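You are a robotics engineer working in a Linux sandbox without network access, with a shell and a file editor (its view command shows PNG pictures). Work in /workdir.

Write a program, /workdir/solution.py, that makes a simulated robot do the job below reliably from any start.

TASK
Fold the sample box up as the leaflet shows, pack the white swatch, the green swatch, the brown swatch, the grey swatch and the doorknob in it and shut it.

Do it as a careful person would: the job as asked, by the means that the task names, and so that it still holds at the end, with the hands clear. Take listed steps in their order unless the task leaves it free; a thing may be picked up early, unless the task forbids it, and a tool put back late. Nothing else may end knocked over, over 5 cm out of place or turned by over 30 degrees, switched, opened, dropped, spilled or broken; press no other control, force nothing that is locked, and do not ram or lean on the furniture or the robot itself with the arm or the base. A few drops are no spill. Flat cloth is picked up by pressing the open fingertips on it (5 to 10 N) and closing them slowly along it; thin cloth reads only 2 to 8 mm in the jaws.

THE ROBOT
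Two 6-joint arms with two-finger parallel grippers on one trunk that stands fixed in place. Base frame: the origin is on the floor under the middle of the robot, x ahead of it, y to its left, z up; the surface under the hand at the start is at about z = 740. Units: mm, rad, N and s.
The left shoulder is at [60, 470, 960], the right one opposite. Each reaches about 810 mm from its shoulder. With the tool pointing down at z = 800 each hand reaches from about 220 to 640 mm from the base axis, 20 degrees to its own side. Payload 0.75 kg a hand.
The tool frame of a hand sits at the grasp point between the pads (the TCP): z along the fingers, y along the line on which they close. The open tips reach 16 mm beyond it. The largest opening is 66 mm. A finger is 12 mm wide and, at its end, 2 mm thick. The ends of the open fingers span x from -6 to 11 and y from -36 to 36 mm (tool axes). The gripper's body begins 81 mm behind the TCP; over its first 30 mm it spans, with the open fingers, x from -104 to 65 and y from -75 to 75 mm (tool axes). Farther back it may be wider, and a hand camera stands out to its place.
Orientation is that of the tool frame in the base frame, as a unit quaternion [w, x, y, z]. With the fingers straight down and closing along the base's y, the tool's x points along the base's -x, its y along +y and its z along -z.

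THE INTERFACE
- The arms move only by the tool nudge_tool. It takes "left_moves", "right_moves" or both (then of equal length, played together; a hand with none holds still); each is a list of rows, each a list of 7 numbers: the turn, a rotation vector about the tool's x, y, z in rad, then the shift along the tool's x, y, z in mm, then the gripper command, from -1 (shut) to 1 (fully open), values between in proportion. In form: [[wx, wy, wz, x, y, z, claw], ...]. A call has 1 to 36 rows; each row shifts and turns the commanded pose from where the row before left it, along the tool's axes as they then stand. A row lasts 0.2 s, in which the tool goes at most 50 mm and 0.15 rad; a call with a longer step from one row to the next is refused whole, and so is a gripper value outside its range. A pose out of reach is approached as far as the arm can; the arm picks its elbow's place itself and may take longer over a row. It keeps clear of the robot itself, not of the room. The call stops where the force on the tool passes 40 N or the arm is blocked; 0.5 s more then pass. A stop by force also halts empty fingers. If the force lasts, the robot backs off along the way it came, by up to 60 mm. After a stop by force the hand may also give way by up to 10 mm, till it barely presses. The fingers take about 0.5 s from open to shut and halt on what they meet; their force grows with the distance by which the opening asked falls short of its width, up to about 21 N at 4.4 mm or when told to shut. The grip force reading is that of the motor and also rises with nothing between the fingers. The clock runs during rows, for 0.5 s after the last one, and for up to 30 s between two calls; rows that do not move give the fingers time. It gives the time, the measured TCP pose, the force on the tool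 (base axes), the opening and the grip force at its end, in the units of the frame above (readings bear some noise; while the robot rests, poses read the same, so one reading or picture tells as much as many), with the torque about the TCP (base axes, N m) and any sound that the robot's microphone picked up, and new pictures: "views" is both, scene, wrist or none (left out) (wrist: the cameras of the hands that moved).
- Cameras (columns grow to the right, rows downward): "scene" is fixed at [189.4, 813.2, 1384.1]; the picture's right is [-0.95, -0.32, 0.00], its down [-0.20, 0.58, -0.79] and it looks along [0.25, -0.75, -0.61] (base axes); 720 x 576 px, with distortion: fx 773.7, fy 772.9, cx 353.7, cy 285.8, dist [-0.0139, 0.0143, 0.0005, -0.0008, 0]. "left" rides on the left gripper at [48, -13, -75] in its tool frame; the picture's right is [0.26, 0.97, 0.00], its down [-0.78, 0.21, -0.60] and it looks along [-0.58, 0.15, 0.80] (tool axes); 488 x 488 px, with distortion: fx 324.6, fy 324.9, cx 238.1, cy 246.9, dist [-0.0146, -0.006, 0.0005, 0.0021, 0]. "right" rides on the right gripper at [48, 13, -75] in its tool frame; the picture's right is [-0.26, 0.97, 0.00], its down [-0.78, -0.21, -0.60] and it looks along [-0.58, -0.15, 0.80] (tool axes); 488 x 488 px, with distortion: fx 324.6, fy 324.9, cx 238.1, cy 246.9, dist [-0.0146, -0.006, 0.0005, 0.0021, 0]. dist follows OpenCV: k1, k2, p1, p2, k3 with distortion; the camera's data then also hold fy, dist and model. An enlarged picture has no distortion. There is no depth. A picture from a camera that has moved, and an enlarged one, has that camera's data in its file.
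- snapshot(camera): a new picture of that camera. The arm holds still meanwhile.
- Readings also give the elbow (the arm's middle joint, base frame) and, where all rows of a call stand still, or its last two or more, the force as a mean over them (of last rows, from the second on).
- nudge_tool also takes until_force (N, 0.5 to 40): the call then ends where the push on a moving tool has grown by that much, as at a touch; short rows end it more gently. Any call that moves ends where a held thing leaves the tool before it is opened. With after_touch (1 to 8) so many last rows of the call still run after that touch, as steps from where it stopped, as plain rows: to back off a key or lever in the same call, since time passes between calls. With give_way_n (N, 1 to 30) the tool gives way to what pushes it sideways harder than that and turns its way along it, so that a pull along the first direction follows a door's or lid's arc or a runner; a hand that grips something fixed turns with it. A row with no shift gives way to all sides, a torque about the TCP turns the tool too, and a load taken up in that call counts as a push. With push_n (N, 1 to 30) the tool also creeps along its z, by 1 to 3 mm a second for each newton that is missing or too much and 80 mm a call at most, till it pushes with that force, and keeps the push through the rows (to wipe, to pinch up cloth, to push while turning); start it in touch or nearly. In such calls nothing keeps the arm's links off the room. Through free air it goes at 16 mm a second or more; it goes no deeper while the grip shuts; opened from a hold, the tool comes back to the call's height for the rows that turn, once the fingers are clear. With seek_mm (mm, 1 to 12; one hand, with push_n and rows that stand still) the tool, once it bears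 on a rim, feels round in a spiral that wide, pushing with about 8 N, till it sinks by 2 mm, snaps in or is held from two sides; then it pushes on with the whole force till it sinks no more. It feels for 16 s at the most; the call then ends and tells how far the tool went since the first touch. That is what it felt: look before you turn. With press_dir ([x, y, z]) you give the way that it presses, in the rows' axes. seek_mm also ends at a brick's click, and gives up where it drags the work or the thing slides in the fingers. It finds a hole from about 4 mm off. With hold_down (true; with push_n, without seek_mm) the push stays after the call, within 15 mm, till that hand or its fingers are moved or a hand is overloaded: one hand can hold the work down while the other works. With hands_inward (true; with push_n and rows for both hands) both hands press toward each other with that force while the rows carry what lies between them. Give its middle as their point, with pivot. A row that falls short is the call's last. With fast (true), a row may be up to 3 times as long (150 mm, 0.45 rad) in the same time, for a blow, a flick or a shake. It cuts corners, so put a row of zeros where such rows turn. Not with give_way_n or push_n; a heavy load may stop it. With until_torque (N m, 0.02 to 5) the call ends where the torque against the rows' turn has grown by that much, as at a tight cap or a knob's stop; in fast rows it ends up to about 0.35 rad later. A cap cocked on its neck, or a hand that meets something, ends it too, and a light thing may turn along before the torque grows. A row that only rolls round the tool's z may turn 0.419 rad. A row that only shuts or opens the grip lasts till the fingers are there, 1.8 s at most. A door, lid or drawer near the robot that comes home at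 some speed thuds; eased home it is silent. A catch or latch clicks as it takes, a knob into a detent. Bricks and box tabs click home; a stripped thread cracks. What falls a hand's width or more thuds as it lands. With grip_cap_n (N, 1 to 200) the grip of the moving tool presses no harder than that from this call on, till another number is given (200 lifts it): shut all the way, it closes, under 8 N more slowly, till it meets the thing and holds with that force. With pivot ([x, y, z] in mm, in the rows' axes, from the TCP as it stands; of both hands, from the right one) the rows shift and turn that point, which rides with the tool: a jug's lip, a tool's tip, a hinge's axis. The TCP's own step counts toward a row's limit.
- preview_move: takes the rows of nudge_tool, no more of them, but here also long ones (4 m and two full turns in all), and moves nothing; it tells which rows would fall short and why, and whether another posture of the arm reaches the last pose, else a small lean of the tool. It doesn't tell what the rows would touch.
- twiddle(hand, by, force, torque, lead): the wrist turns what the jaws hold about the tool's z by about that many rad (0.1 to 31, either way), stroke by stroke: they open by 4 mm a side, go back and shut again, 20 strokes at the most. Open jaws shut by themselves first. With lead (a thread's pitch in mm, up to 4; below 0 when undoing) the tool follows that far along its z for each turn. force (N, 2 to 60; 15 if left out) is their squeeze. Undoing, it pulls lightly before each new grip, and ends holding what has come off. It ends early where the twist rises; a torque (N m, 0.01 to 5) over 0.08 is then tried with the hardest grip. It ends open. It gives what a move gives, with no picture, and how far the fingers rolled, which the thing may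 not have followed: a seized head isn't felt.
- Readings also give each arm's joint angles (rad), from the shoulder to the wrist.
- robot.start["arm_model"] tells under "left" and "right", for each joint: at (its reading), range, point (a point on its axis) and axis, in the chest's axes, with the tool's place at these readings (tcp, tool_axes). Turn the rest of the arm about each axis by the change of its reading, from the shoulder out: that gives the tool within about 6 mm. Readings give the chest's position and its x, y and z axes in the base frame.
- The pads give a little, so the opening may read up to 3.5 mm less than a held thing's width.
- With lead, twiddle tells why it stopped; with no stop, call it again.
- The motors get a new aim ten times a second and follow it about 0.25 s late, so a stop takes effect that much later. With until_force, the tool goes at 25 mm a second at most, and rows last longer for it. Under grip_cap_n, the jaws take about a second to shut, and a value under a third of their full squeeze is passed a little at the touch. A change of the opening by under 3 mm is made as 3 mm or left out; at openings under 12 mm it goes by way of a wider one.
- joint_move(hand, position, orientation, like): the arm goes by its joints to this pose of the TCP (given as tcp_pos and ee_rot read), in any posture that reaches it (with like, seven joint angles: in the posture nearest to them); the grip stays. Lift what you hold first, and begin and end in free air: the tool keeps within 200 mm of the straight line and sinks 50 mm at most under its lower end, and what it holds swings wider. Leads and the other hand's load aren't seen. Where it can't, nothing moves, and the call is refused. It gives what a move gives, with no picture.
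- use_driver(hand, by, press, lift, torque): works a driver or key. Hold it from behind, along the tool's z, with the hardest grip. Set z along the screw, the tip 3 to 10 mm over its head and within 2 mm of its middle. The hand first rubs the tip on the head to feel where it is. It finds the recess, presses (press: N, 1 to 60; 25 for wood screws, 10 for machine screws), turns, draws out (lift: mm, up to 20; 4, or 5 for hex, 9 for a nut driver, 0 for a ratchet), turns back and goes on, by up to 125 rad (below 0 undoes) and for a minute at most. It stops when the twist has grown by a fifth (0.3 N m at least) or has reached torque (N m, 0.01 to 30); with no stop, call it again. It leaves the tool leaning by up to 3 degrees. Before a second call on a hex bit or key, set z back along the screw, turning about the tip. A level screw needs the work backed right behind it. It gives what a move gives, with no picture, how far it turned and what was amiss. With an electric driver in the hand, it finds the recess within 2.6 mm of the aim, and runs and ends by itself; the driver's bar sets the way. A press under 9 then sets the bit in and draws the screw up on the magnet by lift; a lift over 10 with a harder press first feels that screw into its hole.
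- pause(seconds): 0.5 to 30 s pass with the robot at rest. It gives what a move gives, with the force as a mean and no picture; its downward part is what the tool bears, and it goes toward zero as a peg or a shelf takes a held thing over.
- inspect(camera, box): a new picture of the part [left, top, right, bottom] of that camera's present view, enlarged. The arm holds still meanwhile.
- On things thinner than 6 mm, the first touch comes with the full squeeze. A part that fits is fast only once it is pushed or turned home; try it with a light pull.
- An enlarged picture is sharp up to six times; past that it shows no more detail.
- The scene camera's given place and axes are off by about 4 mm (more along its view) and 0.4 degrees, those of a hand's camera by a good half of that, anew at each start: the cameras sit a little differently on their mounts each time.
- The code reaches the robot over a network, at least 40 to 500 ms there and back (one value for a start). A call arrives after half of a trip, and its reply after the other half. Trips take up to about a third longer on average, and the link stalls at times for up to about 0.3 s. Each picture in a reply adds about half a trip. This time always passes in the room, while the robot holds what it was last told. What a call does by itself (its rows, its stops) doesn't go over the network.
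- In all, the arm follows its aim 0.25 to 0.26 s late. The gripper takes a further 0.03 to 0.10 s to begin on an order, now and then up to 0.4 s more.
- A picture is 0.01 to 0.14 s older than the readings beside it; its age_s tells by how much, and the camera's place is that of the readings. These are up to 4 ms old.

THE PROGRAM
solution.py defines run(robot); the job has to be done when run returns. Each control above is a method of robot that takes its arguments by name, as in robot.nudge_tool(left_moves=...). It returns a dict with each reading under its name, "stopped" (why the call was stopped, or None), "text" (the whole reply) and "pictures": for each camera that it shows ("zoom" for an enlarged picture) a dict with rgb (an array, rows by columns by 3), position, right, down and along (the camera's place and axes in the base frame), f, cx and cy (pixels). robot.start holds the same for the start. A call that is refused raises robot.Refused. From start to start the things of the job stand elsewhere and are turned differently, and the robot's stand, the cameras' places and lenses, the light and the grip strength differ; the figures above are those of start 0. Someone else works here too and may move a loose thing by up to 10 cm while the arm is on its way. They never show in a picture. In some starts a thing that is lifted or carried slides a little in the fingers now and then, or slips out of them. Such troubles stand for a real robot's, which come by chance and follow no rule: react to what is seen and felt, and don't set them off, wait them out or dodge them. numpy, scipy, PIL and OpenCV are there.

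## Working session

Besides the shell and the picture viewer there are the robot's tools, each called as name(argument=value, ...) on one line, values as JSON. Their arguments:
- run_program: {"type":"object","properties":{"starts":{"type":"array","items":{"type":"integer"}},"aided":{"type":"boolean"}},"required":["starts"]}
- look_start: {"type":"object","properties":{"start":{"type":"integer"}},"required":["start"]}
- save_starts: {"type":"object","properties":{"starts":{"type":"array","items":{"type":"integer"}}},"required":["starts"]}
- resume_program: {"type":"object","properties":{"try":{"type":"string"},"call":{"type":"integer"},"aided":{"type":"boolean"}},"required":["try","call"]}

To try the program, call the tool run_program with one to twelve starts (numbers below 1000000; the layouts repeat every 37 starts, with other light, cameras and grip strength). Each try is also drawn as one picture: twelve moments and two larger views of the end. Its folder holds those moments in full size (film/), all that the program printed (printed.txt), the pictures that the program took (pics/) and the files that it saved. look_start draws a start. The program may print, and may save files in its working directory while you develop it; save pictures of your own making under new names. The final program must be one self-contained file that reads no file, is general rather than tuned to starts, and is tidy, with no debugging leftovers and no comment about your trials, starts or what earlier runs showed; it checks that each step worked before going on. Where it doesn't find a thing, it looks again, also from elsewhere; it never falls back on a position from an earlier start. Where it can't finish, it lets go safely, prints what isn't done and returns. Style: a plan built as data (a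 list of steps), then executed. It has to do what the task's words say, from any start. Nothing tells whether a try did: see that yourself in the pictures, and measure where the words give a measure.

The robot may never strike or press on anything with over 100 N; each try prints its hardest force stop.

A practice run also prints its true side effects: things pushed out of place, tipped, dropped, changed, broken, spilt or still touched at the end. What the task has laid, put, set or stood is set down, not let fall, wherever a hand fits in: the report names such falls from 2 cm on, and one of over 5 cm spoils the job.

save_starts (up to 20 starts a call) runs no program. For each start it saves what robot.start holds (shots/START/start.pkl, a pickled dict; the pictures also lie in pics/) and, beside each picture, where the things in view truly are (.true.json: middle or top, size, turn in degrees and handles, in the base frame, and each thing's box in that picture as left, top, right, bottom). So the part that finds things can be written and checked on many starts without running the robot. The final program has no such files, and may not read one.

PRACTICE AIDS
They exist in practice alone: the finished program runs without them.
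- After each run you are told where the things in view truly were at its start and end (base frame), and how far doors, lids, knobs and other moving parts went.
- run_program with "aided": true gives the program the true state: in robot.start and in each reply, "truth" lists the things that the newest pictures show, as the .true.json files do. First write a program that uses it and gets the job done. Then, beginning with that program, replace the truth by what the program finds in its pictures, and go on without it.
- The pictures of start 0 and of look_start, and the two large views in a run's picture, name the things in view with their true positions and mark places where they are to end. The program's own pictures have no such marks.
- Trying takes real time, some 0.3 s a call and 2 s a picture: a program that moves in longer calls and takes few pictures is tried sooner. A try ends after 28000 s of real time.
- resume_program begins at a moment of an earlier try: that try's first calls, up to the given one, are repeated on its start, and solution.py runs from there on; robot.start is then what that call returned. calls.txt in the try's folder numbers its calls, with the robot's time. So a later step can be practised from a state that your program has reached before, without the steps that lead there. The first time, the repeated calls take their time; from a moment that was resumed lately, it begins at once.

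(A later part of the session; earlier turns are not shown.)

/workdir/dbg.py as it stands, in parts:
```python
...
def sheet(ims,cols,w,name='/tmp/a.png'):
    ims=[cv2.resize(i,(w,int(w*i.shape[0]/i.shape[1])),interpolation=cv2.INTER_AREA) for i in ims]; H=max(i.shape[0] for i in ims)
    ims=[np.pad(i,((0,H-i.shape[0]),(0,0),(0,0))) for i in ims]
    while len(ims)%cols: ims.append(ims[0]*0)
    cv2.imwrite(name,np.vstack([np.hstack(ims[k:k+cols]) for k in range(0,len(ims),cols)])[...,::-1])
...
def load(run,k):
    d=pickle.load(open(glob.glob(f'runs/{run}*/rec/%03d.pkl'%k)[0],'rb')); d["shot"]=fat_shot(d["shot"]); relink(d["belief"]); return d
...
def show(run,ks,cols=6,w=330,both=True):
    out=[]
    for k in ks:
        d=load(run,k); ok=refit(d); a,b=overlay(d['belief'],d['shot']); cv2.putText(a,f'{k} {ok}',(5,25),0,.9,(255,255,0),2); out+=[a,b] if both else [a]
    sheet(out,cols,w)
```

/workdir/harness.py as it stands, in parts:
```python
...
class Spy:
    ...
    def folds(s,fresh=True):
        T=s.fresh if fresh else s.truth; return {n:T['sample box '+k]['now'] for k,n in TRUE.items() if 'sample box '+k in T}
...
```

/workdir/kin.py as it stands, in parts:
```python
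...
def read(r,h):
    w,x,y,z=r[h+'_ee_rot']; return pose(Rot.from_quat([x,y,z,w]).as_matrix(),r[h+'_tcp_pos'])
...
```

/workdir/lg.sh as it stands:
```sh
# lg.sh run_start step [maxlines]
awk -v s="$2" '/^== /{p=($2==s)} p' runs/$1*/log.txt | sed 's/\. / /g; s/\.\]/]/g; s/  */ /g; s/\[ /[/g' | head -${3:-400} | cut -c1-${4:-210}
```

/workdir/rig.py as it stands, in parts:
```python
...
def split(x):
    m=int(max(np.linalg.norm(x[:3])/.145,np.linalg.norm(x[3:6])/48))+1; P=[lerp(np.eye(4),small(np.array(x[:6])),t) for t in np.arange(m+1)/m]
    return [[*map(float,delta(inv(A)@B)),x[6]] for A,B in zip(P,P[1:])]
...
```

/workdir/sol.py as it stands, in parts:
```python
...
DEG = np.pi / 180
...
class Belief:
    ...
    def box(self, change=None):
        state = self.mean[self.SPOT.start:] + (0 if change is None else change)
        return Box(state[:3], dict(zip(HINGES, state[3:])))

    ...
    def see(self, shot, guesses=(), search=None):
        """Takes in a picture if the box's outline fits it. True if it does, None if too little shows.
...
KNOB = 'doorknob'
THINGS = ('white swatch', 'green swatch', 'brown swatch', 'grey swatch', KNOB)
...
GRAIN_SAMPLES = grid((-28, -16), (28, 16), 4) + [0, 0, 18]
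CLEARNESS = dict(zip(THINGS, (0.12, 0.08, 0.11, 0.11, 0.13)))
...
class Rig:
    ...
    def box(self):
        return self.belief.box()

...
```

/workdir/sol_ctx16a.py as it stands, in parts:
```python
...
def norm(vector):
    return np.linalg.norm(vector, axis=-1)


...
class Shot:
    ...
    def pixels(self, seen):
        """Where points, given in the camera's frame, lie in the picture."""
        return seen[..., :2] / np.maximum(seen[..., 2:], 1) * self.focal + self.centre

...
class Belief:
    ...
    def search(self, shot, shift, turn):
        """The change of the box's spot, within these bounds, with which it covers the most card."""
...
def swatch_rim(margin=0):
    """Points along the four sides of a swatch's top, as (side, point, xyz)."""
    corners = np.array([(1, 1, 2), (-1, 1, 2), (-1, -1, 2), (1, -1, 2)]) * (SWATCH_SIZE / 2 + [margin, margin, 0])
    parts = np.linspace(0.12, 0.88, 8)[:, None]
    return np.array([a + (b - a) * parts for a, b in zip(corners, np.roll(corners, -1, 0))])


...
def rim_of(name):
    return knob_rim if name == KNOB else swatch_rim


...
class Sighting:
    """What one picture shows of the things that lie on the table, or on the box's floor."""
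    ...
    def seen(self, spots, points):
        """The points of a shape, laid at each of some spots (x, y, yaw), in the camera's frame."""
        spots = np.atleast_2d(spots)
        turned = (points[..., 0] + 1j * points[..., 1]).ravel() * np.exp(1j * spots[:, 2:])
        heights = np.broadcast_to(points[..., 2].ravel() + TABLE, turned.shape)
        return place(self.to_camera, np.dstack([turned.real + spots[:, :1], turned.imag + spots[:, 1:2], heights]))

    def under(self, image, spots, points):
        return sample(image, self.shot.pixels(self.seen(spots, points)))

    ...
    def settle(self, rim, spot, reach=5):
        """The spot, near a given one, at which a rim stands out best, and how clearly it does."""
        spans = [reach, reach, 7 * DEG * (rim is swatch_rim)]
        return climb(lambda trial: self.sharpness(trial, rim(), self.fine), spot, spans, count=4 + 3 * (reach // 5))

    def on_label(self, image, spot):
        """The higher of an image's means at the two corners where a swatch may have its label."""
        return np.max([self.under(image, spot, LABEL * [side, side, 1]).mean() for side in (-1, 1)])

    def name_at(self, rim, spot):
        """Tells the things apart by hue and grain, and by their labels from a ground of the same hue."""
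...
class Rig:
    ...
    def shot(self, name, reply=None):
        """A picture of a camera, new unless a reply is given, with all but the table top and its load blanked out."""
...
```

```bash
cd /workdir; cat src/d_things.py; cat dbg.py | head -40
```

```text
# ---------------------------------------------------------------------------- seeing the things

KNOB = 'doorknob'
THINGS = ('white swatch', 'green swatch', 'brown swatch', 'grey swatch', KNOB)
SWATCH_SIZE, KNOB_RADIUS, KNOB_WAIST = np.array([75.0, 50, 18]), 16.0, 7.0
LABEL = np.array([(x, y, 18.0) for x in (14, 19, 24, 29) for y in (-19, -14)])
GRAIN_SAMPLES = grid((-28, -16), (28, 16), 4) + [0, 0, 18]
CLEARNESS = dict(zip(THINGS, (0.12, 0.08, 0.11, 0.11, 0.13)))
Thing = namedtuple('Thing', 'name spot score in_box')


def ring(radius, count):
    turns = np.arange(count) * 2 * np.pi / count
    return np.c_[np.cos(turns), np.sin(turns), np.zeros(count)] * radius


def swatch_rim(margin=0):
    """Points along the four sides of a swatch's top, as (side, point, xyz)."""
    corners = np.array([(1, 1, 2), (-1, 1, 2), (-1, -1, 2), (1, -1, 2)]) * (SWATCH_SIZE / 2 + [margin, margin, 0])
    parts = np.linspace(0.12, 0.88, 8)[:, None]
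    return np.array([a + (b - a) * parts for a, b in zip(corners, np.roll(corners, -1, 0))])


def knob_rim(margin=0):
    return ring(KNOB_RADIUS + margin, 24).reshape(6, 4, 3) + [0, 0, KNOB_WAIST]


def rim_of(name):
    return knob_rim if name == KNOB else swatch_rim


def footprint(name, spot, margin=0):
    return place(on_table(spot), rim_of(name)(margin).reshape(-1, 3))[:, :2]


class Sighting:
    """What one picture shows of the things that lie on the table, or on the box's floor."""

    def __init__(self, belief, shot, in_box=False):
        camera, self.box = belief.camera(shot), belief.box()
        self.shot, self.in_box, self.to_camera = shot, in_box, inverse(raised(camera, -CARD * in_box))
        scale = shot.focal[0] / (camera[2, 3] - TABLE)
        self.rough, self.fine = max(2.2, 2.4 * scale), max(0.9, 0.6 * scale)
        self.slopes = {blur: shot.slopes(blur) for blur in (self.rough, self.fine)}
        self.cardness, card = belief.cardness(shot), outline_of(self.box, shot, camera)[0]
        self.oddness = np.abs(self.cardness - 1.1) if in_box else self.cardness + 1
        self.oddness[card != in_box] = np.nan

    def seen(self, spots, points):
        """The points of a shape, laid at each of some spots (x, y, yaw), in the camera's frame."""
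        spots = np.atleast_2d(spots)
        turned = (points[..., 0] + 1j * points[..., 1]).ravel() * np.exp(1j * spots[:, 2:])
        heights = np.broadcast_to(points[..., 2].ravel() + TABLE, turned.shape)
        return place(self.to_camera, np.dstack([turned.real + spots[:, :1], turned.imag + spots[:, 1:2], heights]))

    def under(self, image, spots, points):
        return sample(image, self.shot.pixels(self.seen(spots, points)))

    def sharpness(self, spots, shape, blur):
        """How clearly all sides of a shape stand out at each spot."""
        points = self.seen(spots, shape)
        ahead = self.seen(spots, shape + np.gradient(shape, axis=1) / 10)
        sides = contrast(self.shot, self.slopes[blur], points, ahead - points).reshape(-1, *shape.shape)
        return np.exp(np.log(np.minimum(norm(sides.mean(2)) * blur, 0.25) + 1e-3).mean(1))

    def settle(self, rim, spot, reach=5):
        """The spot, near a given one, at which a rim stands out best, and how clearly it does."""
        spans = [reach, reach, 7 * DEG * (rim is swatch_rim)]
        return climb(lambda trial: self.sharpness(trial, rim(), self.fine), spot, spans, count=4 + 3 * (reach // 5))

    def on_label(self, image, spot):
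        """The higher of an image's means at the two corners where a swatch may have its label."""
        return np.max([self.under(image, spot, LABEL * [side, side, 1]).mean() for side in (-1, 1)])

    def name_at(self, rim, spot):
        """Tells the things apart by hue and grain, and by their labels from a ground of the same hue."""
        top = np.vstack([rim(margin) for margin in ((-5, -12, -19) if rim is swatch_rim else (-3, -6, -10))])
        hues = self.under(self.cardness, spot, top)
        if np.isnan(hues).mean() > 0.3:
            return None
        hue = np.nanmedian(hues)
        if rim is knob_rim:
            return KNOB if hue > 1.5 else None
        if hue < -0.6:
            return None if self.on_label(self.cardness, spot) < hue + 0.5 else 'green swatch'
        light = np.log(self.shot.rgb.sum(2) + 8)
        shades = self.under(light, spot, GRAIN_SAMPLES)
        if self.in_box and hue > 0.3:
            return 'brown swatch' if self.on_label(light, spot) > np.nanmedian(shades) + 0.35 else None
        grain = np.nanmedian(np.abs(np.diff(shades, 2)))
        return 'brown swatch' if hue > 1.2 else 'grey swatch' if grain > 0.055 else 'white swatch'

    def thing(self, seeds, rim):
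        """The thing with this rim that lies in full view near some seeds, or None."""
        turns = np.arange(0, np.pi, 10 * DEG) if rim is swatch_rim else [0]
        spots = np.array([(x, y, turn) for x, y in seeds[:, :2] for turn in turns])
        rough = spots[np.argsort(self.sharpness(spots, rim(), self.rough))[-5:]]
        spot, score = max((self.settle(rim, start) for start in rough), key=lambda found: found[1])
        name, around = self.name_at(rim, spot), self.under(self.oddness, spot, rim(20))
        alone = self.in_box or (around < 0.7).sum() > max(0.7 * np.isfinite(around).sum(), 10)
        whole = np.isfinite(self.under(self.cardness, spot, rim(1))).mean() > 0.93
        on_its_hue = self.in_box and name == 'brown swatch'
        found = name and alone and whole and score > CLEARNESS[name] * (0.65 if on_its_hue else 1)
        return Thing(name, spot, score, self.in_box) if found else None

    def confirm(self, name, spot):
        """The thing, if it lies about where it is expected; in the box's shade its outline has to do."""
        spot, score = self.settle(rim_of(name), spot, 10)
        if self.in_box:
            found = score > 0.45 * CLEARNESS[name]
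        else:
            found = score > 0.7 * CLEARNESS[name] and self.name_at(rim_of(name), spot) == name
        return Thing(name, spot, score, self.in_box) if found else None

    def things(self, low=(195, -690), high=(760, 690)):
        """The clearest thing of each name that lies in full view within these bounds."""
        spots, found = grid(low, high, 5), {}
        odd = (self.under(self.oddness, spots, ring(4, 4) + [0, 0, 15]) > 0.55).sum(1) >= 3
        marks = spots[odd]
        if len(marks) and not self.in_box:
            around = self.under(self.oddness, marks, ring(62, 24))
            marks = marks[((around < 0.55).sum(1) >= 8) & ((around > 0.55).sum(1) <= 11)]
        while len(marks):
            cluster = norm(marks - marks[np.argmax((cdist(marks, marks) < 25).sum(1))]) < 35
            seeds = spots[cdist(spots, marks[cluster][::2]).min(1) < 22]
            thing = self.thing(seeds, swatch_rim) or self.thing(seeds, knob_rim)
            if thing:
                local = np.abs(place(inverse(on_table(thing.spot)), marks)[:, :2])
                cluster |= (local < np.abs(rim_of(thing.name)(16)).max((0, 1))[:2]).all(1)
                found[thing.name] = max(thing, found.get(thing.name, thing), key=lambda t: t.score)
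            marks = marks[~cluster]
        return found
from sol import *
import json,pickle,glob
np.set_printoptions(precision=1,suppress=True,linewidth=200)
def overlay(B,shot,change=None,gain=1):
    change=np.zeros(9+len(HINGES)) if change is None else change
    cam,box=B.camera(shot)@from_twist(change),B.box(change[6:])
    mask,pts,nrm,own,tol=outline_of(box,shot,cam)
    im=np.clip(shot.rgb*gain,0,255).astype('u1').copy()
    c=np.nan_to_num(np.clip(B.cardness(shot),-1.5,1.5)); im2=np.dstack([128+c*80,128-c*80,128+0*c]).astype('u1').copy()
    for p in shot.pixels(pts):
        if np.isfinite(p).all() and abs(p).max()<5000:
            for I in (im,im2): cv2.circle(I,tuple(np.round(p).astype(int)),1,(255,255,255) if I is im2 else (255,0,255),-1)
    return im,im2
def sheet(ims,cols,w,name='/tmp/a.png'):
    ims=[cv2.resize(i,(w,int(w*i.shape[0]/i.shape[1])),interpolation=cv2.INTER_AREA) for i in ims]; H=max(i.shape[0] for i in ims)
    ims=[np.pad(i,((0,H-i.shape[0]),(0,0),(0,0))) for i in ims]
    while len(ims)%cols: ims.append(ims[0]*0)
    cv2.imwrite(name,np.vstack([np.hstack(ims[k:k+cols]) for k in range(0,len(ims),cols)])[...,::-1])
def start(s):
    st=pickle.load(open(f'shots/{s}/start.pkl','rb')); tr={}
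    for f in glob.glob(f'shots/{s}/pics/*.true.json'):
        j=json.load(open(f)); j=j if isinstance(j,list) else j.get('things',j)
        for t in j: tr[t['name']]=t
    return st,tr
from harness import fat_shot
from harness import relink
def load(run,k):
    d=pickle.load(open(glob.glob(f'runs/{run}*/rec/%03d.pkl'%k)[0],'rb')); d["shot"]=fat_shot(d["shot"]); relink(d["belief"]); return d
def refit(d):
    B=d['belief']; ok=B.see(d['shot'],*d['extra']) if d['kind']=='see' else None; return ok
def show(run,ks,cols=6,w=330,both=True):
    out=[]
    for k in ks:
        d=load(run,k); ok=refit(d); a,b=overlay(d['belief'],d['shot']); cv2.putText(a,f'{k} {ok}',(5,25),0,.9,(255,255,0),2); out+=[a,b] if both else [a]
    sheet(out,cols,w)
```

```bash
cd /workdir; cat > t25.py <<'E'
from dbg import *
ims=[]
for k in (124,128,130):
    d=load('081_start157',k); B=d['belief']; sh=d['shot']; S=Sighting(B,sh,False)
    im=np.clip(sh.rgb*1.3,0,255).astype('u1').copy(); c=np.nan_to_num(np.clip(S.cardness,-2,2)); im2=np.dstack([128+c*60,128-c*60,128+0*c]).astype('u1').copy(); im2[np.isnan(S.cardness)]=0
    spot=np.array([286,504,89*DEG]); sp,score=S.settle(swatch_rim,spot,10)
    top=np.vstack([swatch_rim(m) for m in (-5,-12,-19)]); h=S.under(S.cardness,sp,top)
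    print(k,sp,score,S.name_at(swatch_rim,sp),np.isnan(h).mean(),np.nanmedian(h))
    for p in sh.pixels(S.seen(sp,swatch_rim())).reshape(-1,2):
        for I in (im,im2): cv2.circle(I,tuple(np.round(p).astype(int)),1,(255,0,255),-1)
    ims+=[im,im2]
sheet(ims[:4],4,330)
E
python3 t25.py
```

```text
124 [285.1 505.2   1.6] 0.13896835444226716 white swatch 0.0 1.0545634818152267
128 [286.  504.5   1.6] 0.1826166647708885 brown swatch 0.0 2.0664308139608654
130 [285.4 505.1   1.6] 0.13724938596434585 white swatch 0.0 1.0965170326053841
```

View /tmp/a.png

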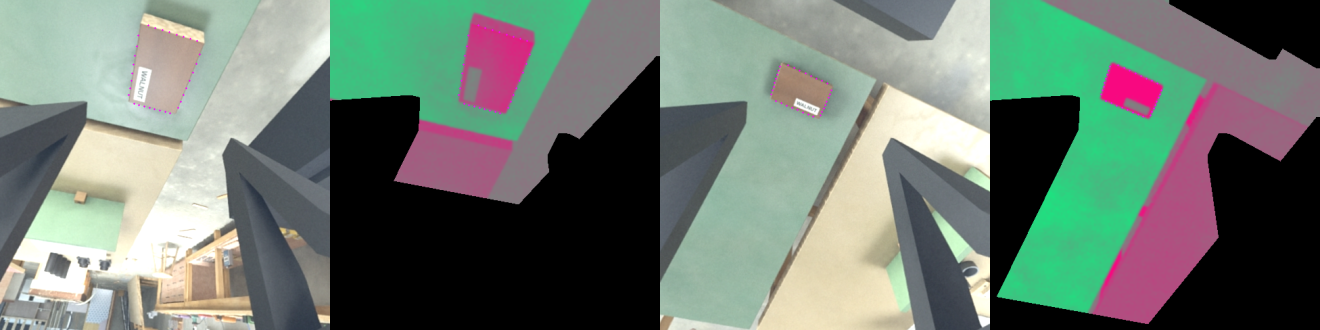

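```bash
cd /workdir; cat > t26.py <<'E'
from dbg import *
import re,sys
rows=[]
for log in sorted(glob.glob('runs/07[68]_start1*/log.txt')+glob.glob('runs/08[01]_start1*/log.txt')):
    run=log.split('/')[1]
    for m in re.finditer(r'(confirm|things)#(\d+) (\w)',open(log).read()):
        if m.group(3)=='s': continue
        try: d=load(run,int(m.group(2)))
        except Exception as e: continue
        if d['extra'][0]: continue
        S=Sighting(d['belief'],d['shot'],False)
        names=[d['extra'][1]] if m.group(1)=='confirm' else THINGS
        for n in names:
            t=d['truth'].get(n)
            if t is None or n not in d['fresh'] or t['centre'][2]>751.5 or t['centre'][2]>750 and n!=KNOB: continue
            spot=np.array([*t['centre'][:2],t.get('yaw',0)*DEG]); rim=rim_of(n)
            if np.isfinite(S.under(S.cardness,spot,rim(1))).mean()<0.93: continue
            sp,score=S.settle(rim,spot,10)
            top=np.vstack([rim(k) for k in ((-5,-12,-19) if n!=KNOB else (-3,-6,-10))]); h=np.nanmedian(S.under(S.cardness,sp,top))
            light=np.log(S.shot.rgb.sum(2)+8); sh=S.under(light,sp,GRAIN_SAMPLES); grain=np.nanmedian(np.abs(np.diff(sh,2)))
            ground=np.nanmedian(S.under(light,sp,rim(20)-[0,0,18 if n!=KNOB else 7]))
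            rows.append((n,m.group(1),run,int(m.group(2)),score,h,grain,S.name_at(rim,sp),S.on_label(light,sp)-np.nanmedian(sh),np.nanmedian(sh)-ground,S.on_label(S.cardness,sp)))
pickle.dump(rows,open('/tmp/hue.pkl','wb'))
E
timeout 560 python3 t26.py 2>&1 | grep -v Warn | tail -3; python3 - <<'E'
import pickle,numpy as np
np.set_printoptions(precision=2,suppress=True,linewidth=200)
R=pickle.load(open('/tmp/hue.pkl','rb'))
for n in sorted({r[0] for r in R}):
  for k in ('things','confirm'):
    r=[x for x in R if x[0]==n and x[1]==k]; P=[0,2,50,98,100]
    print(n[:5],k[:4],len(r),'sc',np.nanpercentile([x[4] for x in r],P[:3]),'hue',np.nanpercentile([x[5] for x in r],P),'gr',np.nanpercentile([x[6] for x in r],P),'lab',np.nanpercentile([x[8] for x in r],[0,2,98,100]),'wrong',[(x[2][-3:],x[3],(x[7] or '-')[:5]) for x in r if x[7]!=n][:6])
E
```

```text
brown thin 117 sc [0.12 0.13 0.19] hue [1.79 1.83 2.17 2.35 2.37] gr [0.01 0.01 0.02 0.05 0.05] lab [-0.04  0.07  0.6   0.64] wrong []
brown conf 115 sc [0.11 0.11 0.19] hue [1.05 1.13 2.1  2.35 2.41] gr [0.01 0.01 0.02 0.04 0.05] lab [0.33 0.34 0.64 0.66] wrong [('125', 140, 'white'), ('157', 124, 'white'), ('157', 130, 'white'), ('157', 136, 'white'), ('157', 142, 'white'), ('157', 148, 'white')]
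doork thin 68 sc [0.18 0.19 0.23] hue [2.31 2.57 2.93 3.43 3.76] gr [0.03 0.04 0.07 0.11 0.11] lab [0.03 0.05 0.29 0.33] wrong []
doork conf 172 sc [0.21 0.21 0.25] hue [2.57 2.61 2.95 3.3  3.41] gr [0.04 0.05 0.07 0.1  0.12] lab [0.03 0.04 0.23 0.25] wrong []
green thin 83 sc [0.08 0.08 0.16] hue [-1.83 -1.76 -1.63 -1.4  -1.36] gr [0.01 0.01 0.02 0.04 0.04] lab [0.05 0.12 0.3  0.31] wrong []
green conf 123 sc [0.12 0.14 0.19] hue [-1.97 -1.95 -1.68 -1.46 -1.29] gr [0.01 0.01 0.02 0.03 0.04] lab [-0.01  0.1   0.37  0.39] wrong []
grey  thin 75 sc [0.13 0.13 0.18] hue [-0.01 -0.    0.07  0.16  0.16] gr [0.11 0.17 0.31 0.43 0.44] lab [-0.07  0.02  0.3   0.32] wrong []
grey  conf 151 sc [0.11 0.14 0.18] hue [-0.03 -0.01  0.08  0.27  0.29] gr [0.3  0.31 0.38 0.44 0.45] lab [0.14 0.16 0.36 0.38] wrong []
white thin 68 sc [0.2  0.21 0.25] hue [-0.21 -0.05  0.05  0.17  0.18] gr [0.01 0.01 0.01 0.02 0.03] lab [-0.02 -0.01  0.02  0.03] wrong []
white conf 135 sc [0.21 0.22 0.25] hue [-0.4  -0.38 -0.04  0.18  0.19] gr [0.   0.01 0.01 0.03 0.03] lab [-0.04 -0.02  0.02  0.03] wrong []
```

```bash
cd /workdir; cat > t27.py <<'E'
from dbg import *
import re,sys
rng=np.random.default_rng(0); rows=[]
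for log in sorted(glob.glob('runs/078_start1*/log.txt')+glob.glob('runs/081_start1*/log.txt')):
    run=log.split('/')[1]
    for m in re.finditer(r'(confirm)#(\d+) (\w)',open(log).read()):
        d=load(run,int(m.group(2)))
        if d['extra'][0]: continue
        S=Sighting(d['belief'],d['shot'],False); n=d['extra'][1]; t=d['truth'].get(n)
        if t is None or n not in d['fresh']: continue
        for _ in range(3):
            r,a=rng.uniform(22,100),rng.uniform(0,7)
            spot=np.array([*t['centre'][:2],t.get('yaw',0)*DEG])+[r*np.cos(a),r*np.sin(a),rng.choice([0,rng.uniform(-1,1)])]
            sp,score=S.settle(rim_of(n),spot,10)
            if norm(sp[:2]-t['centre'][:2])>8: rows.append((n,score,S.name_at(rim_of(n),sp),r))
for n in THINGS:
    r=[x for x in rows if x[0]==n]; s=np.array([x[1] for x in r]); print(n,len(r),np.nanpercentile(s,[50,90,99,100]).round(3).tolist(),'accepted now',sum(x[1]>0.7*CLEARNESS[n] and x[2]==n for x in r))
E
timeout 560 python3 t27.py 2>&1 | grep -v Warn | tail -8; grep -h "things#" runs/07[68]_start1*/log.txt runs/08[01]_start1*/log.txt | grep -v "things#[0-9]* s" | tr ';' '\n' | python3 -c "
import sys,re
n=0
for l in sys.stdin:
    m=re.search(r'd\[\s*(\S+)\s+(\S+?)\s*\]',l)
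    if m:
        n+=1
        if abs(float(m.group(1)))+abs(float(m.group(2)))>10: print(l.strip())
print(n)" | tail
```

```text
white swatch 266 [0.022, 0.043, 0.07, 0.103] accepted now 0
green swatch 239 [0.017, 0.035, 0.053, 0.079] accepted now 2
brown swatch 219 [0.018, 0.042, 0.084, 0.116] accepted now 2
grey swatch 291 [0.023, 0.048, 0.069, 0.091] accepted now 1
doorknob 317 [0.011, 0.026, 0.076, 0.101] accepted now 1
things#114 l brown s0.16 d[ 6.1 -5.7] y-0
green s0.12 d[-10.4   5. ] y2
things#22 l green s0.16 d[-6.4 -6.9] y1
things#23 r grey  s0.14 d[-10.1  -0.3] y-0
doork s0.20 d[-10.7  -1.3]
things#25 r doork s0.21 d[-9.7 -0.6]
things#26 l green s0.18 d[-6.1 -4.3] y-0
things#28 l brown s0.20 d[-6.  -4.9] y-1
white s0.22 d[-6.3 -5. ] y-0
416
```

```bash
cd /workdir; bash lg.sh 081_start160 19 200 190 | grep -v "steer\|choice view" | sed -E 's/ [nf](S|FE)=[0-9]+//g; s/ [FTI]=[0-9]+//g; s/<carry_out:[0-9]+//' | cut -c1-170 | head -60
```

```text
== 19 raise the back wall and the lid t1192 c553 box(449,53,0,t0) nBE=91 fBE=90 nW=96 fW=94 LF=65
 choice slide:1346<bring_box:1379 l (0, 'near side', 0, 0, 1) c0
 see#102 l ok n55 w0 [-5.7 0.4 0.4] 
 pinch:1300<slide:1350 l c556 tip[-107 1 26] e[-0 1 1] w42.5 f[2 -1 4] box(449,53,0,t0) nBE=91 nW=96 LF=65 
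 pinch:1301<slide:1350 l c557 tip[-107 1 25] e[0 1 -0] w2.0 f[2 -4 6] 
 slide:1352<bring_box:1379 l c558 tip[-150 -64 26] e[1 2 -1] w2.0 f[-6 13 1] box(407,-11,1,t1) nBE=91 nW=96 fW=94 LF=65 
 slide:1354<bring_box:1379 l c559 tip[-107 1 87] e[1 1 2] w32.4 f[2 -3 -4] box(407,-11,1,t0) nBE=91 nW=96 fW=94 LF=65 
 see#103 l ok n105 w3 [-5.5 -0.3 -0.3] 
 choice hold_front:1930<raise_back:1950 l (1,) c0
 see#104 l ok n46 w0 [-7.6 0.9 -0.8] 
 land:1021<hold_front:1932 l c563 tip[-1 88 73] e[-1 -0 1] w0.0 f[1 -1 4] 
 land:1022<hold_front:1932 l c564 tip[-0 88 59] e[-0 -0 2] w0.0 f[-5 3 8] box(407,-11,0,t0) nW=96 fW=94 LF=65 
 press:1018<land:1023 l c565 tip[-0 88 58] e[0 -0 -0] w0.0 f[0 -0 13] box(408,-11,0,t0) nW=96 fW=94 LF=65 
 press:1018<land:1025 l c566 tip[-0 87 58] e[0 -0 -0] w0.0 f[-5 3 18] 
 choice raise_back:1951 r (1, 45) c4
 see#105 r ok n30 w0 [-7.1 -0.4 0.8] 
 pinch:1300<raise_back:1954 r c570 tip[-99 -235 26] e[1 -0 1] w25.7 f[-5 -2 5] 
 pinch:1301<raise_back:1954 r c571 tip[-99 -235 26] e[1 -0 -0] w2.0 f[-4 -0 4] 
 raise_back:1956 r c572 tip[-98 -66 146] e[1 -3 1] w2.0 f[-9 -17 2] box(408,-11,0,t0) nBE=91 L=7 nW=97 LF=65 
 wait 5 c573 w0.0 2.0 
 raise_back:1958 r c574 tip[-95 -180 189] e[-1 -0 -2] w26.1 f[1 0 -5] box(408,-11,0,t0) nW=96 LF=65 
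 leave:1032<raise_back:1959 l c575 tip[1 89 129] e[1 0 1] w0.0 f[-0 0 -7] box(408,-12,0,t0) nW=96 LF=65 
 see#106 r none n13 w0 [-7.1 0.6 0.8] 
 see#107 r ok n83 w0 GUESS [-5.5 0.3 0.2] nBE 95/91~9
!!! Trying to raise the back wall and the lid: the back wall has not stayed up raise_back:1962 c578
 see#108 s NO n36 w38 [-5.5 0.3 0.2] nBE 95/91~10 B 0/34~6
 see#109 l ok n57 w4 [-4.7 -0.1 0.3] 
 see#110 r ok n87 w4 [-5.6 -0.1 0.3] nBE 95/91~10 fBE 94/90~5 B 6/34~5
 choice hold_front:1930<raise_back:1950 l (1,) c0
 see#111 l ok n41 w0 [-7.8 -0.2 -0.2] fBE 94/90~5
 land:1021<hold_front:1932 l c588 tip[0 89 71] e[0 1 -1] w0.0 f[1 -1 4] box(408,-12,0,t0) nBE=91 nW=96 fW=94 LF=65 
 land:1022<hold_front:1932 l c589 tip[1 88 59] e[1 -0 2] w0.0 f[-1 1 5] box(408,-12,0,t0) nBE=91 fBE=90 nW=96 LF=65 
 press:1018<land:1023 l c590 tip[1 87 58] e[-0 -0 -0] w0.0 f[-2 0 12] box(408,-12,0,t0) nBE=91 fBE=90 nW=96 LF=65 
 press:1018<land:1025 l c591 tip[1 87 58] e[0 -0 -0] w0.0 f[-1 -1 17] 
 choice raise_back:1951 r (1, 45) c4
 see#112 r NO n8 w20 [-6.8 -0.2 -0.2] nBE 95/91~10 B 5/17~4 L -0/-4~5 nW 97/68~5 LF 65/59~7
 see#113 r NO n9 w19 [-6.8 -0.2 -0.2] nBE 95/91~10 fBE 94/90~5 L -0/-4~5 nW 97/68~5 LF 65/59~7
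 see#114 r ok n91 w0 [-5.8 -0 0.2] nBE 95/91~10 fBE 93/90~3 T 88/91~10 B 12/19~3 L 1/-4~4
 pinch:1300<raise_back:1954 r c598 tip[-97 -227 57] e[2 -1 0] w25.7 f[-3 -3 3] box(405,-12,-2,t0) nBE=90 L=-4 nW=70 LF=58 
 pinch:1301<raise_back:1954 r c599 tip[-97 -225 57] e[2 1 0] w0.0 f[-2 -2 3] box(405,-12,-2,t0) nBE=90 L=-3 nW=77 LF=58 
!!! Trying to raise the back wall and the lid: the fingers have missed the card pinch:1303<raise_back:1954 c599
 let_go:1249 l c600 tip[1 85 61] e[1 -1 3] w0.0 f[2 -0 -4] box(405,-12,-2,t0) nBE=90 L=-3 nW=77 LF=58 
 let_go:1250 l c601 tip[-1 128 100] e[1 -1 0] w0.0 f[8 -5 -6] box(405,-12,-2,t0) nBE=90 B=12 L=-3 nW=77 LF=58 
 let_go:1252 l c602 tip[-1 129 161] e[1 -0 1] w0.0 f[-1 -1 -6] box(405,-12,-2,t0) nBE=90 B=12 L=-3 nW=77 fW=94 LF=58 
 let_go:1249 r c603 tip[-96 -224 57] e[1 1 0] w0.0 f[-5 -4 0] 
 let_go:1250 r c604 tip[-94 -257 107] e[-2 1 0] w0.0 f[-1 1 -6] 
 let_go:1252 r c605 tip[-94 -259 165] e[-2 -1 -1] w0.0 f[-1 1 -6] box(405,-12,-2,t0) nBE=90 L=-3 nW=77 LF=58 
 see#115 s ok n89 w7 [-5.8 4.1 -0.2] nBE 95/90~11 T 88/91~11 L 1/-3~4 nW 102/77~7 LF 63/58~7
 see#116 l ok n86 w0 [-5.8 1.2 -0 ] T 88/91~11 L 1/-3~3 nW 102/77~7 LF 64/58~7
 see#117 r ok n126 w0 [-5.6 -0.1 -0.1] nBE 94/90~11 fBE 95/90~4 T 87/91~11 B 8/12~2 L 1/-3~2 nW 102/77~7
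 choice hold_front:1930<raise_back:1950 l (1,) c0
 see#118 l ok n33 w6 [-7.8 -0.6 -0.4] nBE 93/90~10 fBE 95/90~4 T 87/91~11 B 8/12~2 L 1/-3~2
 land:1021<hold_front:1932 l c615 tip[-1 89 71] e[-1 1 -0] w0.0 f[2 0 3] box(405,-12,-2,t0) nBE=90 fBE=90 B=12 L=-3 
 land:1022<hold_front:1932 l c616 tip[2 87 59] e[2 -1 2] w0.0 f[-5 6 4] box(405,-12,-2,t0) nBE=90 fBE=90 B=12 L=-3 
 press:1018<land:1023 l c617 tip[3 87 58] e[1 -0 -1] w0.0 f[0 1 12] box(405,-13,-2,t0) nBE=90 fBE=90 B=12 L=-3 
 press:1018<land:1025 l c618 tip[3 86 58] e[0 -1 -0] w0.0 f[-0 1 17] 
 choice raise_back:1951 r (1, 45) c7
 see#119 r NO n8 w28 [-7.8 0.4 -0.4] nBE 93/90~10 T 87/91~11 L 1/-3~2 nW 102/77~7
 see#120 r NO n8 w26 [-7.8 0.4 -0.4] nBE 93/90~10 T 87/91~11 L 1/-3~2 nW 102/77~7
 see#121 r ok n88 w0 [-6.1 0.8 -0.2] nBE 93/90~11 fBE 94/90~3 T 86/91~11
```

```bash
cd /workdir; sed -n '/^class Belief/,$p' src/d_sight.py; grep -n "guesses" src/*.py | grep -v d_sight
```

```text
class Belief:
    """A Gaussian estimate of the arms' and the scene camera's errors, the box's spot and its folds.

    Each picture refines all of them together, from the outline of the card against the table.
    """
    SLOT = {'left': slice(0, 21), 'right': slice(21, 42), 'scene': slice(42, 48)}
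    SPOT = slice(48, 51)
    FOLD = {name: 51 + k for k, name in enumerate(HINGES)}
    SPREAD = np.r_[Arm.SPREAD, Arm.SPREAD, [0.4 * DEG] * 3, 4, 4, 7, 60, 60, 20 * DEG, [0.2] * len(HINGES)]
    SHAKE = np.r_[[0.07 * DEG] * 3, [0.35] * 3, np.zeros(3 + len(HINGES))]

    def __init__(self, reply):
        self.mean = np.zeros(len(self.SPREAD))
        self.mean[self.SPOT] = 420, 50, 0
        self.doubt = np.diag(self.SPREAD ** 2)
        self.arms = {hand: Arm(hand, reply, self.mean[self.SLOT[hand]]) for hand in HANDS}
        self.grey, self.gauged = {}, False

    def box(self, change=None):
        state = self.mean[self.SPOT.start:] + (0 if change is None else change)
        return Box(state[:3], dict(zip(HINGES, state[3:])))

    def camera(self, shot, change=0):
        error = self.mean[self.SLOT[shot.name]] + change
        if shot.name == 'scene':
            return shot.given @ from_twist(error)
        return self.arms[shot.name].camera(shot.q, error)

    def cardness(self, shot):
        """1 for card, -1 for table and 0 for what is grey."""
        return (shot.redness - self.grey[shot.name]) / 0.037

    def balance(self, shot):
        """Finds a camera's colour cast from a picture that shows both the card and the table."""
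        seen = place(inverse(self.camera(shot)), grid((260, -450), (600, 450), 8) + [0, 0, TABLE])
        hues, greys = sample(shot.redness, shot.pixels(seen[seen[:, 2] > 30])), np.arange(-0.15, 0.15, 0.001)
        table, card = (np.nansum(np.exp(-((hues - greys[:, None] - side) / 0.012) ** 2), 1) for side in (-0.04, 0.04))
        self.grey[shot.name] = greys[np.argmax(table * card)]

    def expect(self, name, angle, spread):
        index = self.FOLD[name]
        self.mean[index], self.doubt[index], self.doubt[:, index] = angle, 0, 0
        self.doubt[index, index] = spread ** 2

    def spread(self, index):
        return np.sqrt(self.doubt[index, index])

    def forget(self):
        self.doubt = np.diag(self.SPREAD ** 2)

    def loosen(self, shift, turn, fold=1.2):
        """The box may have slid and turned this much, and its raised flaps have moved."""
        bent = np.abs(self.mean[self.SPOT.stop:]) > 3
        self.doubt += np.diag(np.r_[np.zeros(self.SPOT.start), shift, shift, turn * DEG, bent * fold] ** 2)

    def search(self, shot, shift, turn):
        """The change of the box's spot, within these bounds, with which it covers the most card."""
        box, to_camera = self.box(), inverse(self.camera(shot))
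        points = place(inverse(box.frame), box.points())[::2]
        votes = cv2.GaussianBlur(np.nan_to_num(np.clip(self.cardness(shot), -1, 1)), (0, 0), 2)
        best = np.zeros(3)
        for step, turn_step in ((14, 5 * DEG), (4, 1.5 * DEG)):
            line = np.arange(-np.ceil(shift / step), np.ceil(shift / step) + 1) * step
            shifts = best[:2] + np.array(list(itertools.product(line, line)))
            count, trials = np.ceil(turn * DEG / turn_step), []
            for yaw in best[2] + np.arange(-count, count + 1) * turn_step:
                seen = place(to_camera @ on_table(box.spot + [0, 0, yaw]), points)
                seen = seen + (shifts @ to_camera[:3, :2].T)[:, None]
                depth = np.maximum(seen[..., 2], 60)
                score = (sample(votes, shot.pixels(seen), 0) / depth ** 2).sum(1)
                trials.append((score.max(), *shifts[score.argmax()], yaw))
            best, shift, turn = np.array(max(trials)[1:]), step, turn_step / DEG
        return best

    def sensitivity(self, shot):
        """How the state moves what a picture depends on: its camera, the box's spot and the folds."""
        slot, camera = self.SLOT[shot.name], self.camera(shot)
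        matrix = np.eye(len(self.mean))[self.SPOT.start - 6:]
        matrix[:6] = 0
        matrix[:6, slot] = np.transpose([twist(camera, self.camera(shot, 1e-5 * nudge)) / 1e-5
                                         for nudge in np.eye(slot.stop - slot.start)])
        return matrix

    def fit(self, shot, prior, guess, spot):
        """Gauss-Newton fit of the box's outline to a picture, for a guessed change of the folds."""
        cardness, inverse_prior, doubt = self.cardness(shot), np.linalg.inv(prior), prior
        change, offset = np.r_[np.zeros(6), spot, 0 * guess], np.r_[np.zeros(3), guess]
        for widest in (40, 30, 22, 15, 10, 7, 5, 4, 3):
            camera, box = self.camera(shot) @ from_twist(change), self.box(change[6:] + offset)
            mask, points, normal, owners, tolerance = outline_of(box, shot, camera)
            if len(points) < 8:
                return Fit(guess, change, prior, -np.inf, 0, 0, mask)
            slopes = edge_slopes(box, shot, camera, points, normal, owners)
            noise = np.hypot(0.7, tolerance * shot.focal[0] / points[:, 2])
            reach = np.clip(3 * np.sqrt(((slopes @ prior) * slopes).sum(1)), 3, widest) + noise
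            miss = find_edges(cardness, shot.pixels(points), normal, reach)
            found, miss, step = np.isfinite(miss), np.nan_to_num(miss), np.zeros(len(change))
            for _ in range(4):
                scale = np.maximum(reach / 4, noise)
                weight = found / (1 + ((miss - slopes @ step) / scale) ** 2) / (1.5 * scale) ** 2
                doubt = np.linalg.inv(slopes.T @ (slopes * weight[:, None]) + inverse_prior)
                step = doubt @ (slopes.T @ (weight * miss) - inverse_prior @ change)
            change = change + step
        matched = found & (np.abs(miss - slopes @ step) < 2 * noise)
        across = shot.pixels(points)[:, None] + normal[:, None] * (noise[:, None, None] + 3) * [[-1], [1]]
        sides = sample(cardness, across)
        wrong = ~matched & ((sides < -0.5).all(1) | (sides > 0.5).all(1))
        cover = np.nansum(np.clip(cardness[mask], -1, 1)) - 60 * change @ inverse_prior @ change
        return Fit(guess, change, doubt, cover - 400 * guess.any(), matched.sum(), wrong.sum(), mask)

    def see(self, shot, guesses=(), search=None):
        """Takes in a picture if the box's outline fits it. True if it does, None if too little shows.

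        `guesses` are other sets of fold angles that may hold; `search` is a (shift, turn) within
        which the box is looked for first.
        """
        matrix = self.sensitivity(shot)
        prior = matrix @ self.doubt @ matrix.T + np.diag(self.SHAKE ** 2)
        spots, folds = [np.zeros(3)] + ([self.search(shot, *search)] if search else []), self.box().folds
        changes = [np.array([guess.get(name, now) - now for name, now in folds.items()]) for guess in ({}, *guesses)]
        fit = max((self.fit(shot, prior, change, spot) for spot in spots for change in changes),
                  key=lambda fit: fit.cover)
        if fit.matched < max(45 if search else 18, 4 * fit.wrong):
            return False if fit.wrong > 8 else None
        self.mean[self.SPOT.stop:] += fit.guess
        gain = self.doubt @ matrix.T @ np.linalg.inv(prior)
        self.mean += gain @ fit.change
        self.doubt -= gain @ (prior - fit.doubt) @ gain.T
        self.doubt = (self.doubt + self.doubt.T) / 2
        self.learn_colours(shot, fit.mask)
        return True

    def see_fingertips(self, hand, shots):
        """Finds how a hand's camera sits on its mount, from its open fingers in some pictures."""
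        to_camera, parts = inverse(self.arms[hand].mount), np.linspace(0.1, 0.9, 8)[:, None, None]
        corners = np.array([place(to_camera, (FINGERTIP + [0, OPEN / 2, 0]) * [1, side, 1]) for side in (-1, 1)])
        starts, edges = corners[:, :-1].reshape(-1, 3), np.diff(corners, axis=1).reshape(-1, 3)
        points, directions = (starts + edges * parts).reshape(-1, 3), np.tile(edges / 15, (len(parts), 1))
        slopes = [shot.slopes() for shot in shots]

        def score(shifts):
            return sum(np.sqrt(norm(contrast(shot, slope, points - shifts[:, None], directions))).mean(1)
                       for shot, slope in zip(shots, slopes))

        shift = climb(score, np.zeros(3), [6.5, 6.5, 11], count=15)[0]
        matrix, end = np.zeros((3, len(self.mean))), self.SLOT[hand].stop
        matrix[:, end - 6:end] = np.c_[np.cross(np.eye(3), points.mean(0)).T, np.eye(3)]
        gain = self.doubt @ matrix.T @ np.linalg.inv(matrix @ self.doubt @ matrix.T + np.diag([0.1, 0.1, 0.5]))
        self.mean += gain @ (shift - matrix @ self.mean)
        self.doubt -= gain @ matrix @ self.doubt

    def learn_colours(self, shot, mask):
        cardness = self.cardness(shot)
        around = cv2.dilate(mask.astype('u1'), np.ones((41, 41))) > mask
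        card, table = shot.redness[mask & (cardness > 0.3)], shot.redness[around & (cardness < -0.3)]
        if min(len(card), len(table)) > 3000:
            middle = (np.median(card) + np.median(table)) / 2
            self.grey[shot.name] += 0.5 * (middle - self.grey[shot.name])

src/e_rig.py:71:        self.guesses, self.clicks = [], 0
src/e_rig.py:292:        self.guesses = otherwise or [{name: self.box.folds[name] for name in folds}]
src/e_rig.py:299:        return self.belief.see(self.shot(hand), self.guesses)
src/e_rig.py:308:                fitting += bool(belief.see(shot, self.guesses, (130, 30) if lost else (30, 8)))
src/e_rig.py:320:        belief.see(overview, self.guesses, (130, 30))
src/e_rig.py:336:            if self.belief.see(shot, self.guesses, (30, 8)):
src/g_lid.py:61:    job.guesses = []
```

```bash
cd /workdir; python3 -c "
from dbg import *
show('081_start160',[107,108,110],cols=6,w=260)"
```

```text
(no output)
```

View /tmp/a.png

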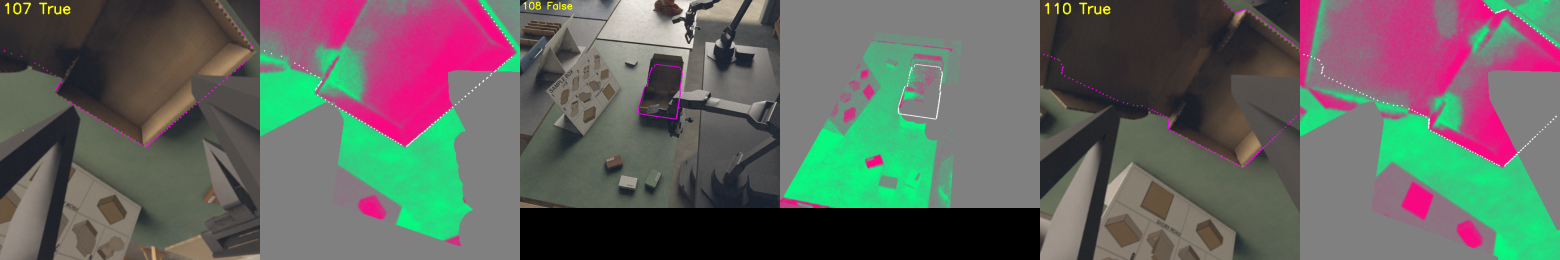

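```bash
cd /workdir; python3 - <<'E'
from dbg import *
for k in (107,108,110):
    d=load('081_start160',k); B=d['belief']; g,s=d['extra']; ok=B.see(d['shot'],[{'back':33,'lid':0},*g],s); print(k,ok,round(B.box().folds['back']),round(B.box().folds['lid']))
E
F='s/ [nf](S|FE|BE)=[0-9]+//g; s/ [FTI]=[0-9]+//g; s/<carry_out:[0-9]+//'
echo; bash lg.sh 081_start160 25 200 190 | grep -v "steer\|choice view" | sed -E "$F" | cut -c1-150 | awk '{a[NR]=$0} /!!!/{for(i=NR-9;i<=NR;i++)print a[i]; n=NR} n&&NR>n&&NR<n+10{print}'
echo; bash lg.sh 081_start161 22 200 190 | sed -E "$F" | cut -c1-150 | awk '{a[NR]=$0} /!!!/{for(i=NR-5;i<=NR;i++)print a[i]; n=NR} n&&NR>n&&NR<n+3{print}'
```

```text
107 True 1 0
108 False 0 0
110 True 30 3

 land:1022<hold_front:1932 l c717 tip[0 89 58] e[0 1 1] w0.0 f[-3 3 6] box(406,-13,-2,t0) B=33 
 press:1018<land:1023 l c718 tip[1 90 57] e[0 1 -1] w0.0 f[1 -1 9] box(406,-14,-3,t0) B=33 
 press:1018<land:1025 l c719 tip[1 90 56] e[0 0 -0] w0.0 f[2 -3 15] 
 choice shut_lid:2005 r (-1,) c2
 see#146 r none n3 w4 [-6.1 2.2 0.6] nBE 93/90~12 T 78/91~10
 shut_lid:2009 r c723 tip[1 -267 84] e[1 -1 2] w0.0 f[5 -2 -6] box(406,-13,-3,t0) nW=96 fW=94 LF=58 
 shut_lid:2013 r c724 tip[3 -5 101] e[3 -2 2] w0.0 f[-6 -8 4] box(406,-13,-3,t0) B=90 L=63 nW=96 fW=94 LF=58 
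 leave:1032<shut_lid:2014 l c725 tip[1 90 66] e[1 0 2] w0.0 f[1 -1 -6] 
 shut_lid:2015 l c726 tip[-0 138 115] e[-1 -1 1] w0.0 f[8 -4 -3] 
!!! Trying to shut the lid: there is no way to reach the place choose:1065<shut_lid:2017 c726
 let_go:1249 l c727 tip[-0 139 115] e[0 0 0] w0.0 f[8 -4 -5] 
 let_go:1250 l c728 tip[-2 179 159] e[-1 -1 1] w0.0 f[6 -3 -3] 
 let_go:1252 l c729 tip[-1 180 218] e[-1 -0 -0] w0.0 f[0 0 -7] 
 let_go:1249 r c730 tip[4 -4 104] e[1 -0 3] w0.0 f[8 7 -4] box(406,-13,-3,t0) B=90 L=62 nW=96 fW=94 LF=58 
 let_go:1250 r c731 tip[4 -50 142] e[2 -1 1] w0.0 f[7 7 -4] box(406,-13,-3,t0) B=76 L=47 nW=96 fW=94 LF=58 
 let_go:1252 r c732 tip[3 -50 201] e[0 -1 0] w0.0 f[-1 -1 -5] box(406,-13,-3,t0) B=69 L=44 nW=96 fW=94 LF=58 
 see#147 s NO n35 w29 [-6.1 1.2 0.6] nBE 93/90~13 T 78/91~11 B 90/48~6 L 61/35~6 nW 92/96~6
 see#148 l NO n36 w11 [-6.1 1.2 0.6] T 78/91~11 L 61/35~6 nW 92/96~6
 see#149 r NO n81 w41 [-6.1 1.2 0.6] T 78/91~11 B 90/48~6 L 61/35~6 nW 92/96~6

 steer:1112<travel:1118 l c585 tip[267 443 130] e[1 0 -1] w65.9 f[-20 2 -2] box(398,-6,1,t0) B=35 nW=93 fW=96 LF=70 brown(697,458,749 y86.0 t0)
 confirm#109 l brown s0.14 d[3.7 -6.1] y-1
 carry:2175<pack:2273 l c587 tip[289 452 60] e[-4 -1 -3] w65.9 f[-20 1 2] box(398,-6,1,t0) B=35 nW=93 fW=96 LF=70 brown(697,458,749 y86.0 t0)
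 confirm#110 l brown s0.23 d[9.2 -6.9] y-0
 carry:2179<pack:2273 l c588 tip[289 452 60] e[-4 -1 -3] w65.9 f[-20 1 2] brown(697,458,749 y86.0 t0)
!!! Trying to pack the brown swatch: the left arm cannot follow its path schedule:397<move:987<carry:2179<pack:2273 c588
 let_go:1249 l c589 tip[289 452 62] e[1 0 2] w65.9 f[17 -1 -3] brown(697,458,749 y86.0 t0)
 let_go:1250 l c590 tip[278 442 119] e[0 -0 0] w65.9 f[-1 2 -4] brown(697,458,749 y86.0 t0)
```

```bash
cd /workdir; F='s/ [nf](FE|BE)=[0-9]+//g; s/ [FTI]=[0-9]+//g; s/<carry_out:[0-9]+//'
bash lg.sh 081_start156 7 400 190 | sed -E "$F" | cut -c1-150 | awk '{a[NR]=$0} /!!!/{for(i=NR-7;i<=NR;i++)print a[i]; n=NR}'
echo; bash lg.sh 081_start165 17 400 190 | sed -E "$F" | sed -E 's/ [nf]S=[0-9]+//g' | cut -c1-150 | awk '{a[NR]=$0} /!!!/{for(i=NR-7;i<=NR;i++)print a[i]; n=NR}'; echo; python3 strokes.py 081_start163 | cut -c1-160 | head -24
```

```text
 land:1021<set_astride:1488 l c175 tip[-95 70 21] e[4 -2 3] w63.8 f[-0 -0 3] box(450,68,-5,t0) nS=52 fS=72 
 land:1022<set_astride:1488 l c176 tip[-99 73 7] e[-0 1 4] w63.4 f[-5 7 12] box(450,68,-5,t0) nS=53 fS=72 
 press:1018<land:1023 l c177 tip[-99 73 7] e[-0 -0 -0] w65.5 f[-3 3 13] 
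 press:1018<land:1025 l c178 tip[-99 73 6] e[0 -0 -0] w65.3 f[-2 0 23] 
 stroke:1519<crease_flap:1569 l c179 tip[-97 72 7] e[-1 -0 -0] w59.8 f[-7 6 20] 
 ! stop: stopped in row 18 (left hand): the force on the tool passed its limit at 40 N (the readings are from after the
 stroke:1523<crease_flap:1569 l c181 tip[-78 68 27] e[-0 1 -2] w33.6 f[12 -8 -0] box(466,62,-6,t0) nS=77 fS=72 
!!! Trying to raise the near side wall: the left hand met something hard move:1008<stroke:1523<crease_flap:1569 c181

 press:1018<land:1023 r c518 tip[-120 -250 3] e[-0 -0 0] w65.9 f[3 1 11] 
 press:1018<land:1025 r c519 tip[-120 -250 3] e[0 -0 -0] w65.9 f[-3 -4 19] 
 stroke:1519<crease_flap:1569 r c520 tip[-116 -250 3] e[-1 0 -0] w56.3 f[-4 -2 16] 
 stroke:1523<crease_flap:1569 r c521 tip[-108 -249 19] e[0 1 -0] w50.6 f[-13 -8 28] box(433,38,-1,t0) nW=54 
 wait 3 c522 w32.8 50.4 box(433,38,-1,t0) nW=55
 ! stop: stopped in row 2 (right hand): the force on the tool passed its limit at 46 N (the readings are from after the
 stroke:1531<crease_flap:1569 r c524 tip[-110 -248 22] e[1 -0 -0] w58.4 f[-1 -0 1] box(434,39,-1,t0) nW=28 
!!! Trying to fold in the near wing: the right hand met something hard move:1008<stroke:1531<crease_flap:1569 c524

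081_start163 
   nS/fS l(-60,0,-1): [w51>48 e3,0 0>0] [w47>45 e4,0 0>0] [w48>47 e4,0 0>0] [w58>46 e-4,-0 0>0] [w49>49 e5,-0 20>6] [w52>51 e3,0 24>8] !!the far side does not 
   nS/fS l(-60,0,-1):
   nS l(72,0,-1): [w58>57 e0,-0 24>8] [w56>52 e-0,-1 55>28] [w60>16 e-2,-1 118>65] [w61>26 e-1,-0 134>79]
   T/I l(-15,0,1): [w59>24 e0,-1 110+9>60]
   fW r(250,0,1): [w52>45 e-5,-1 2>2] [w51>50 e-1,-2 23>8] [w60>51 e-0,-1 55>28] [w63>46 e-2,-1 86>47] [w57>24 e-1,-0 129>71] [w53>12 e7,-1 159>94]
   nW r(-250,0,1): [w52>41 e1,0 0>0] [w46>45 e-6,1 22>7] [w58>52 e0,0 55>28] [w58>20 e-1,1 116>64] [w54>9 e-5,1 162>96]
   LF r(15,0,-1): [w52>51 e1,-2 23>8] [w60>52 e1,-1 57>29] [w58>20 e0,0 123>68]
```

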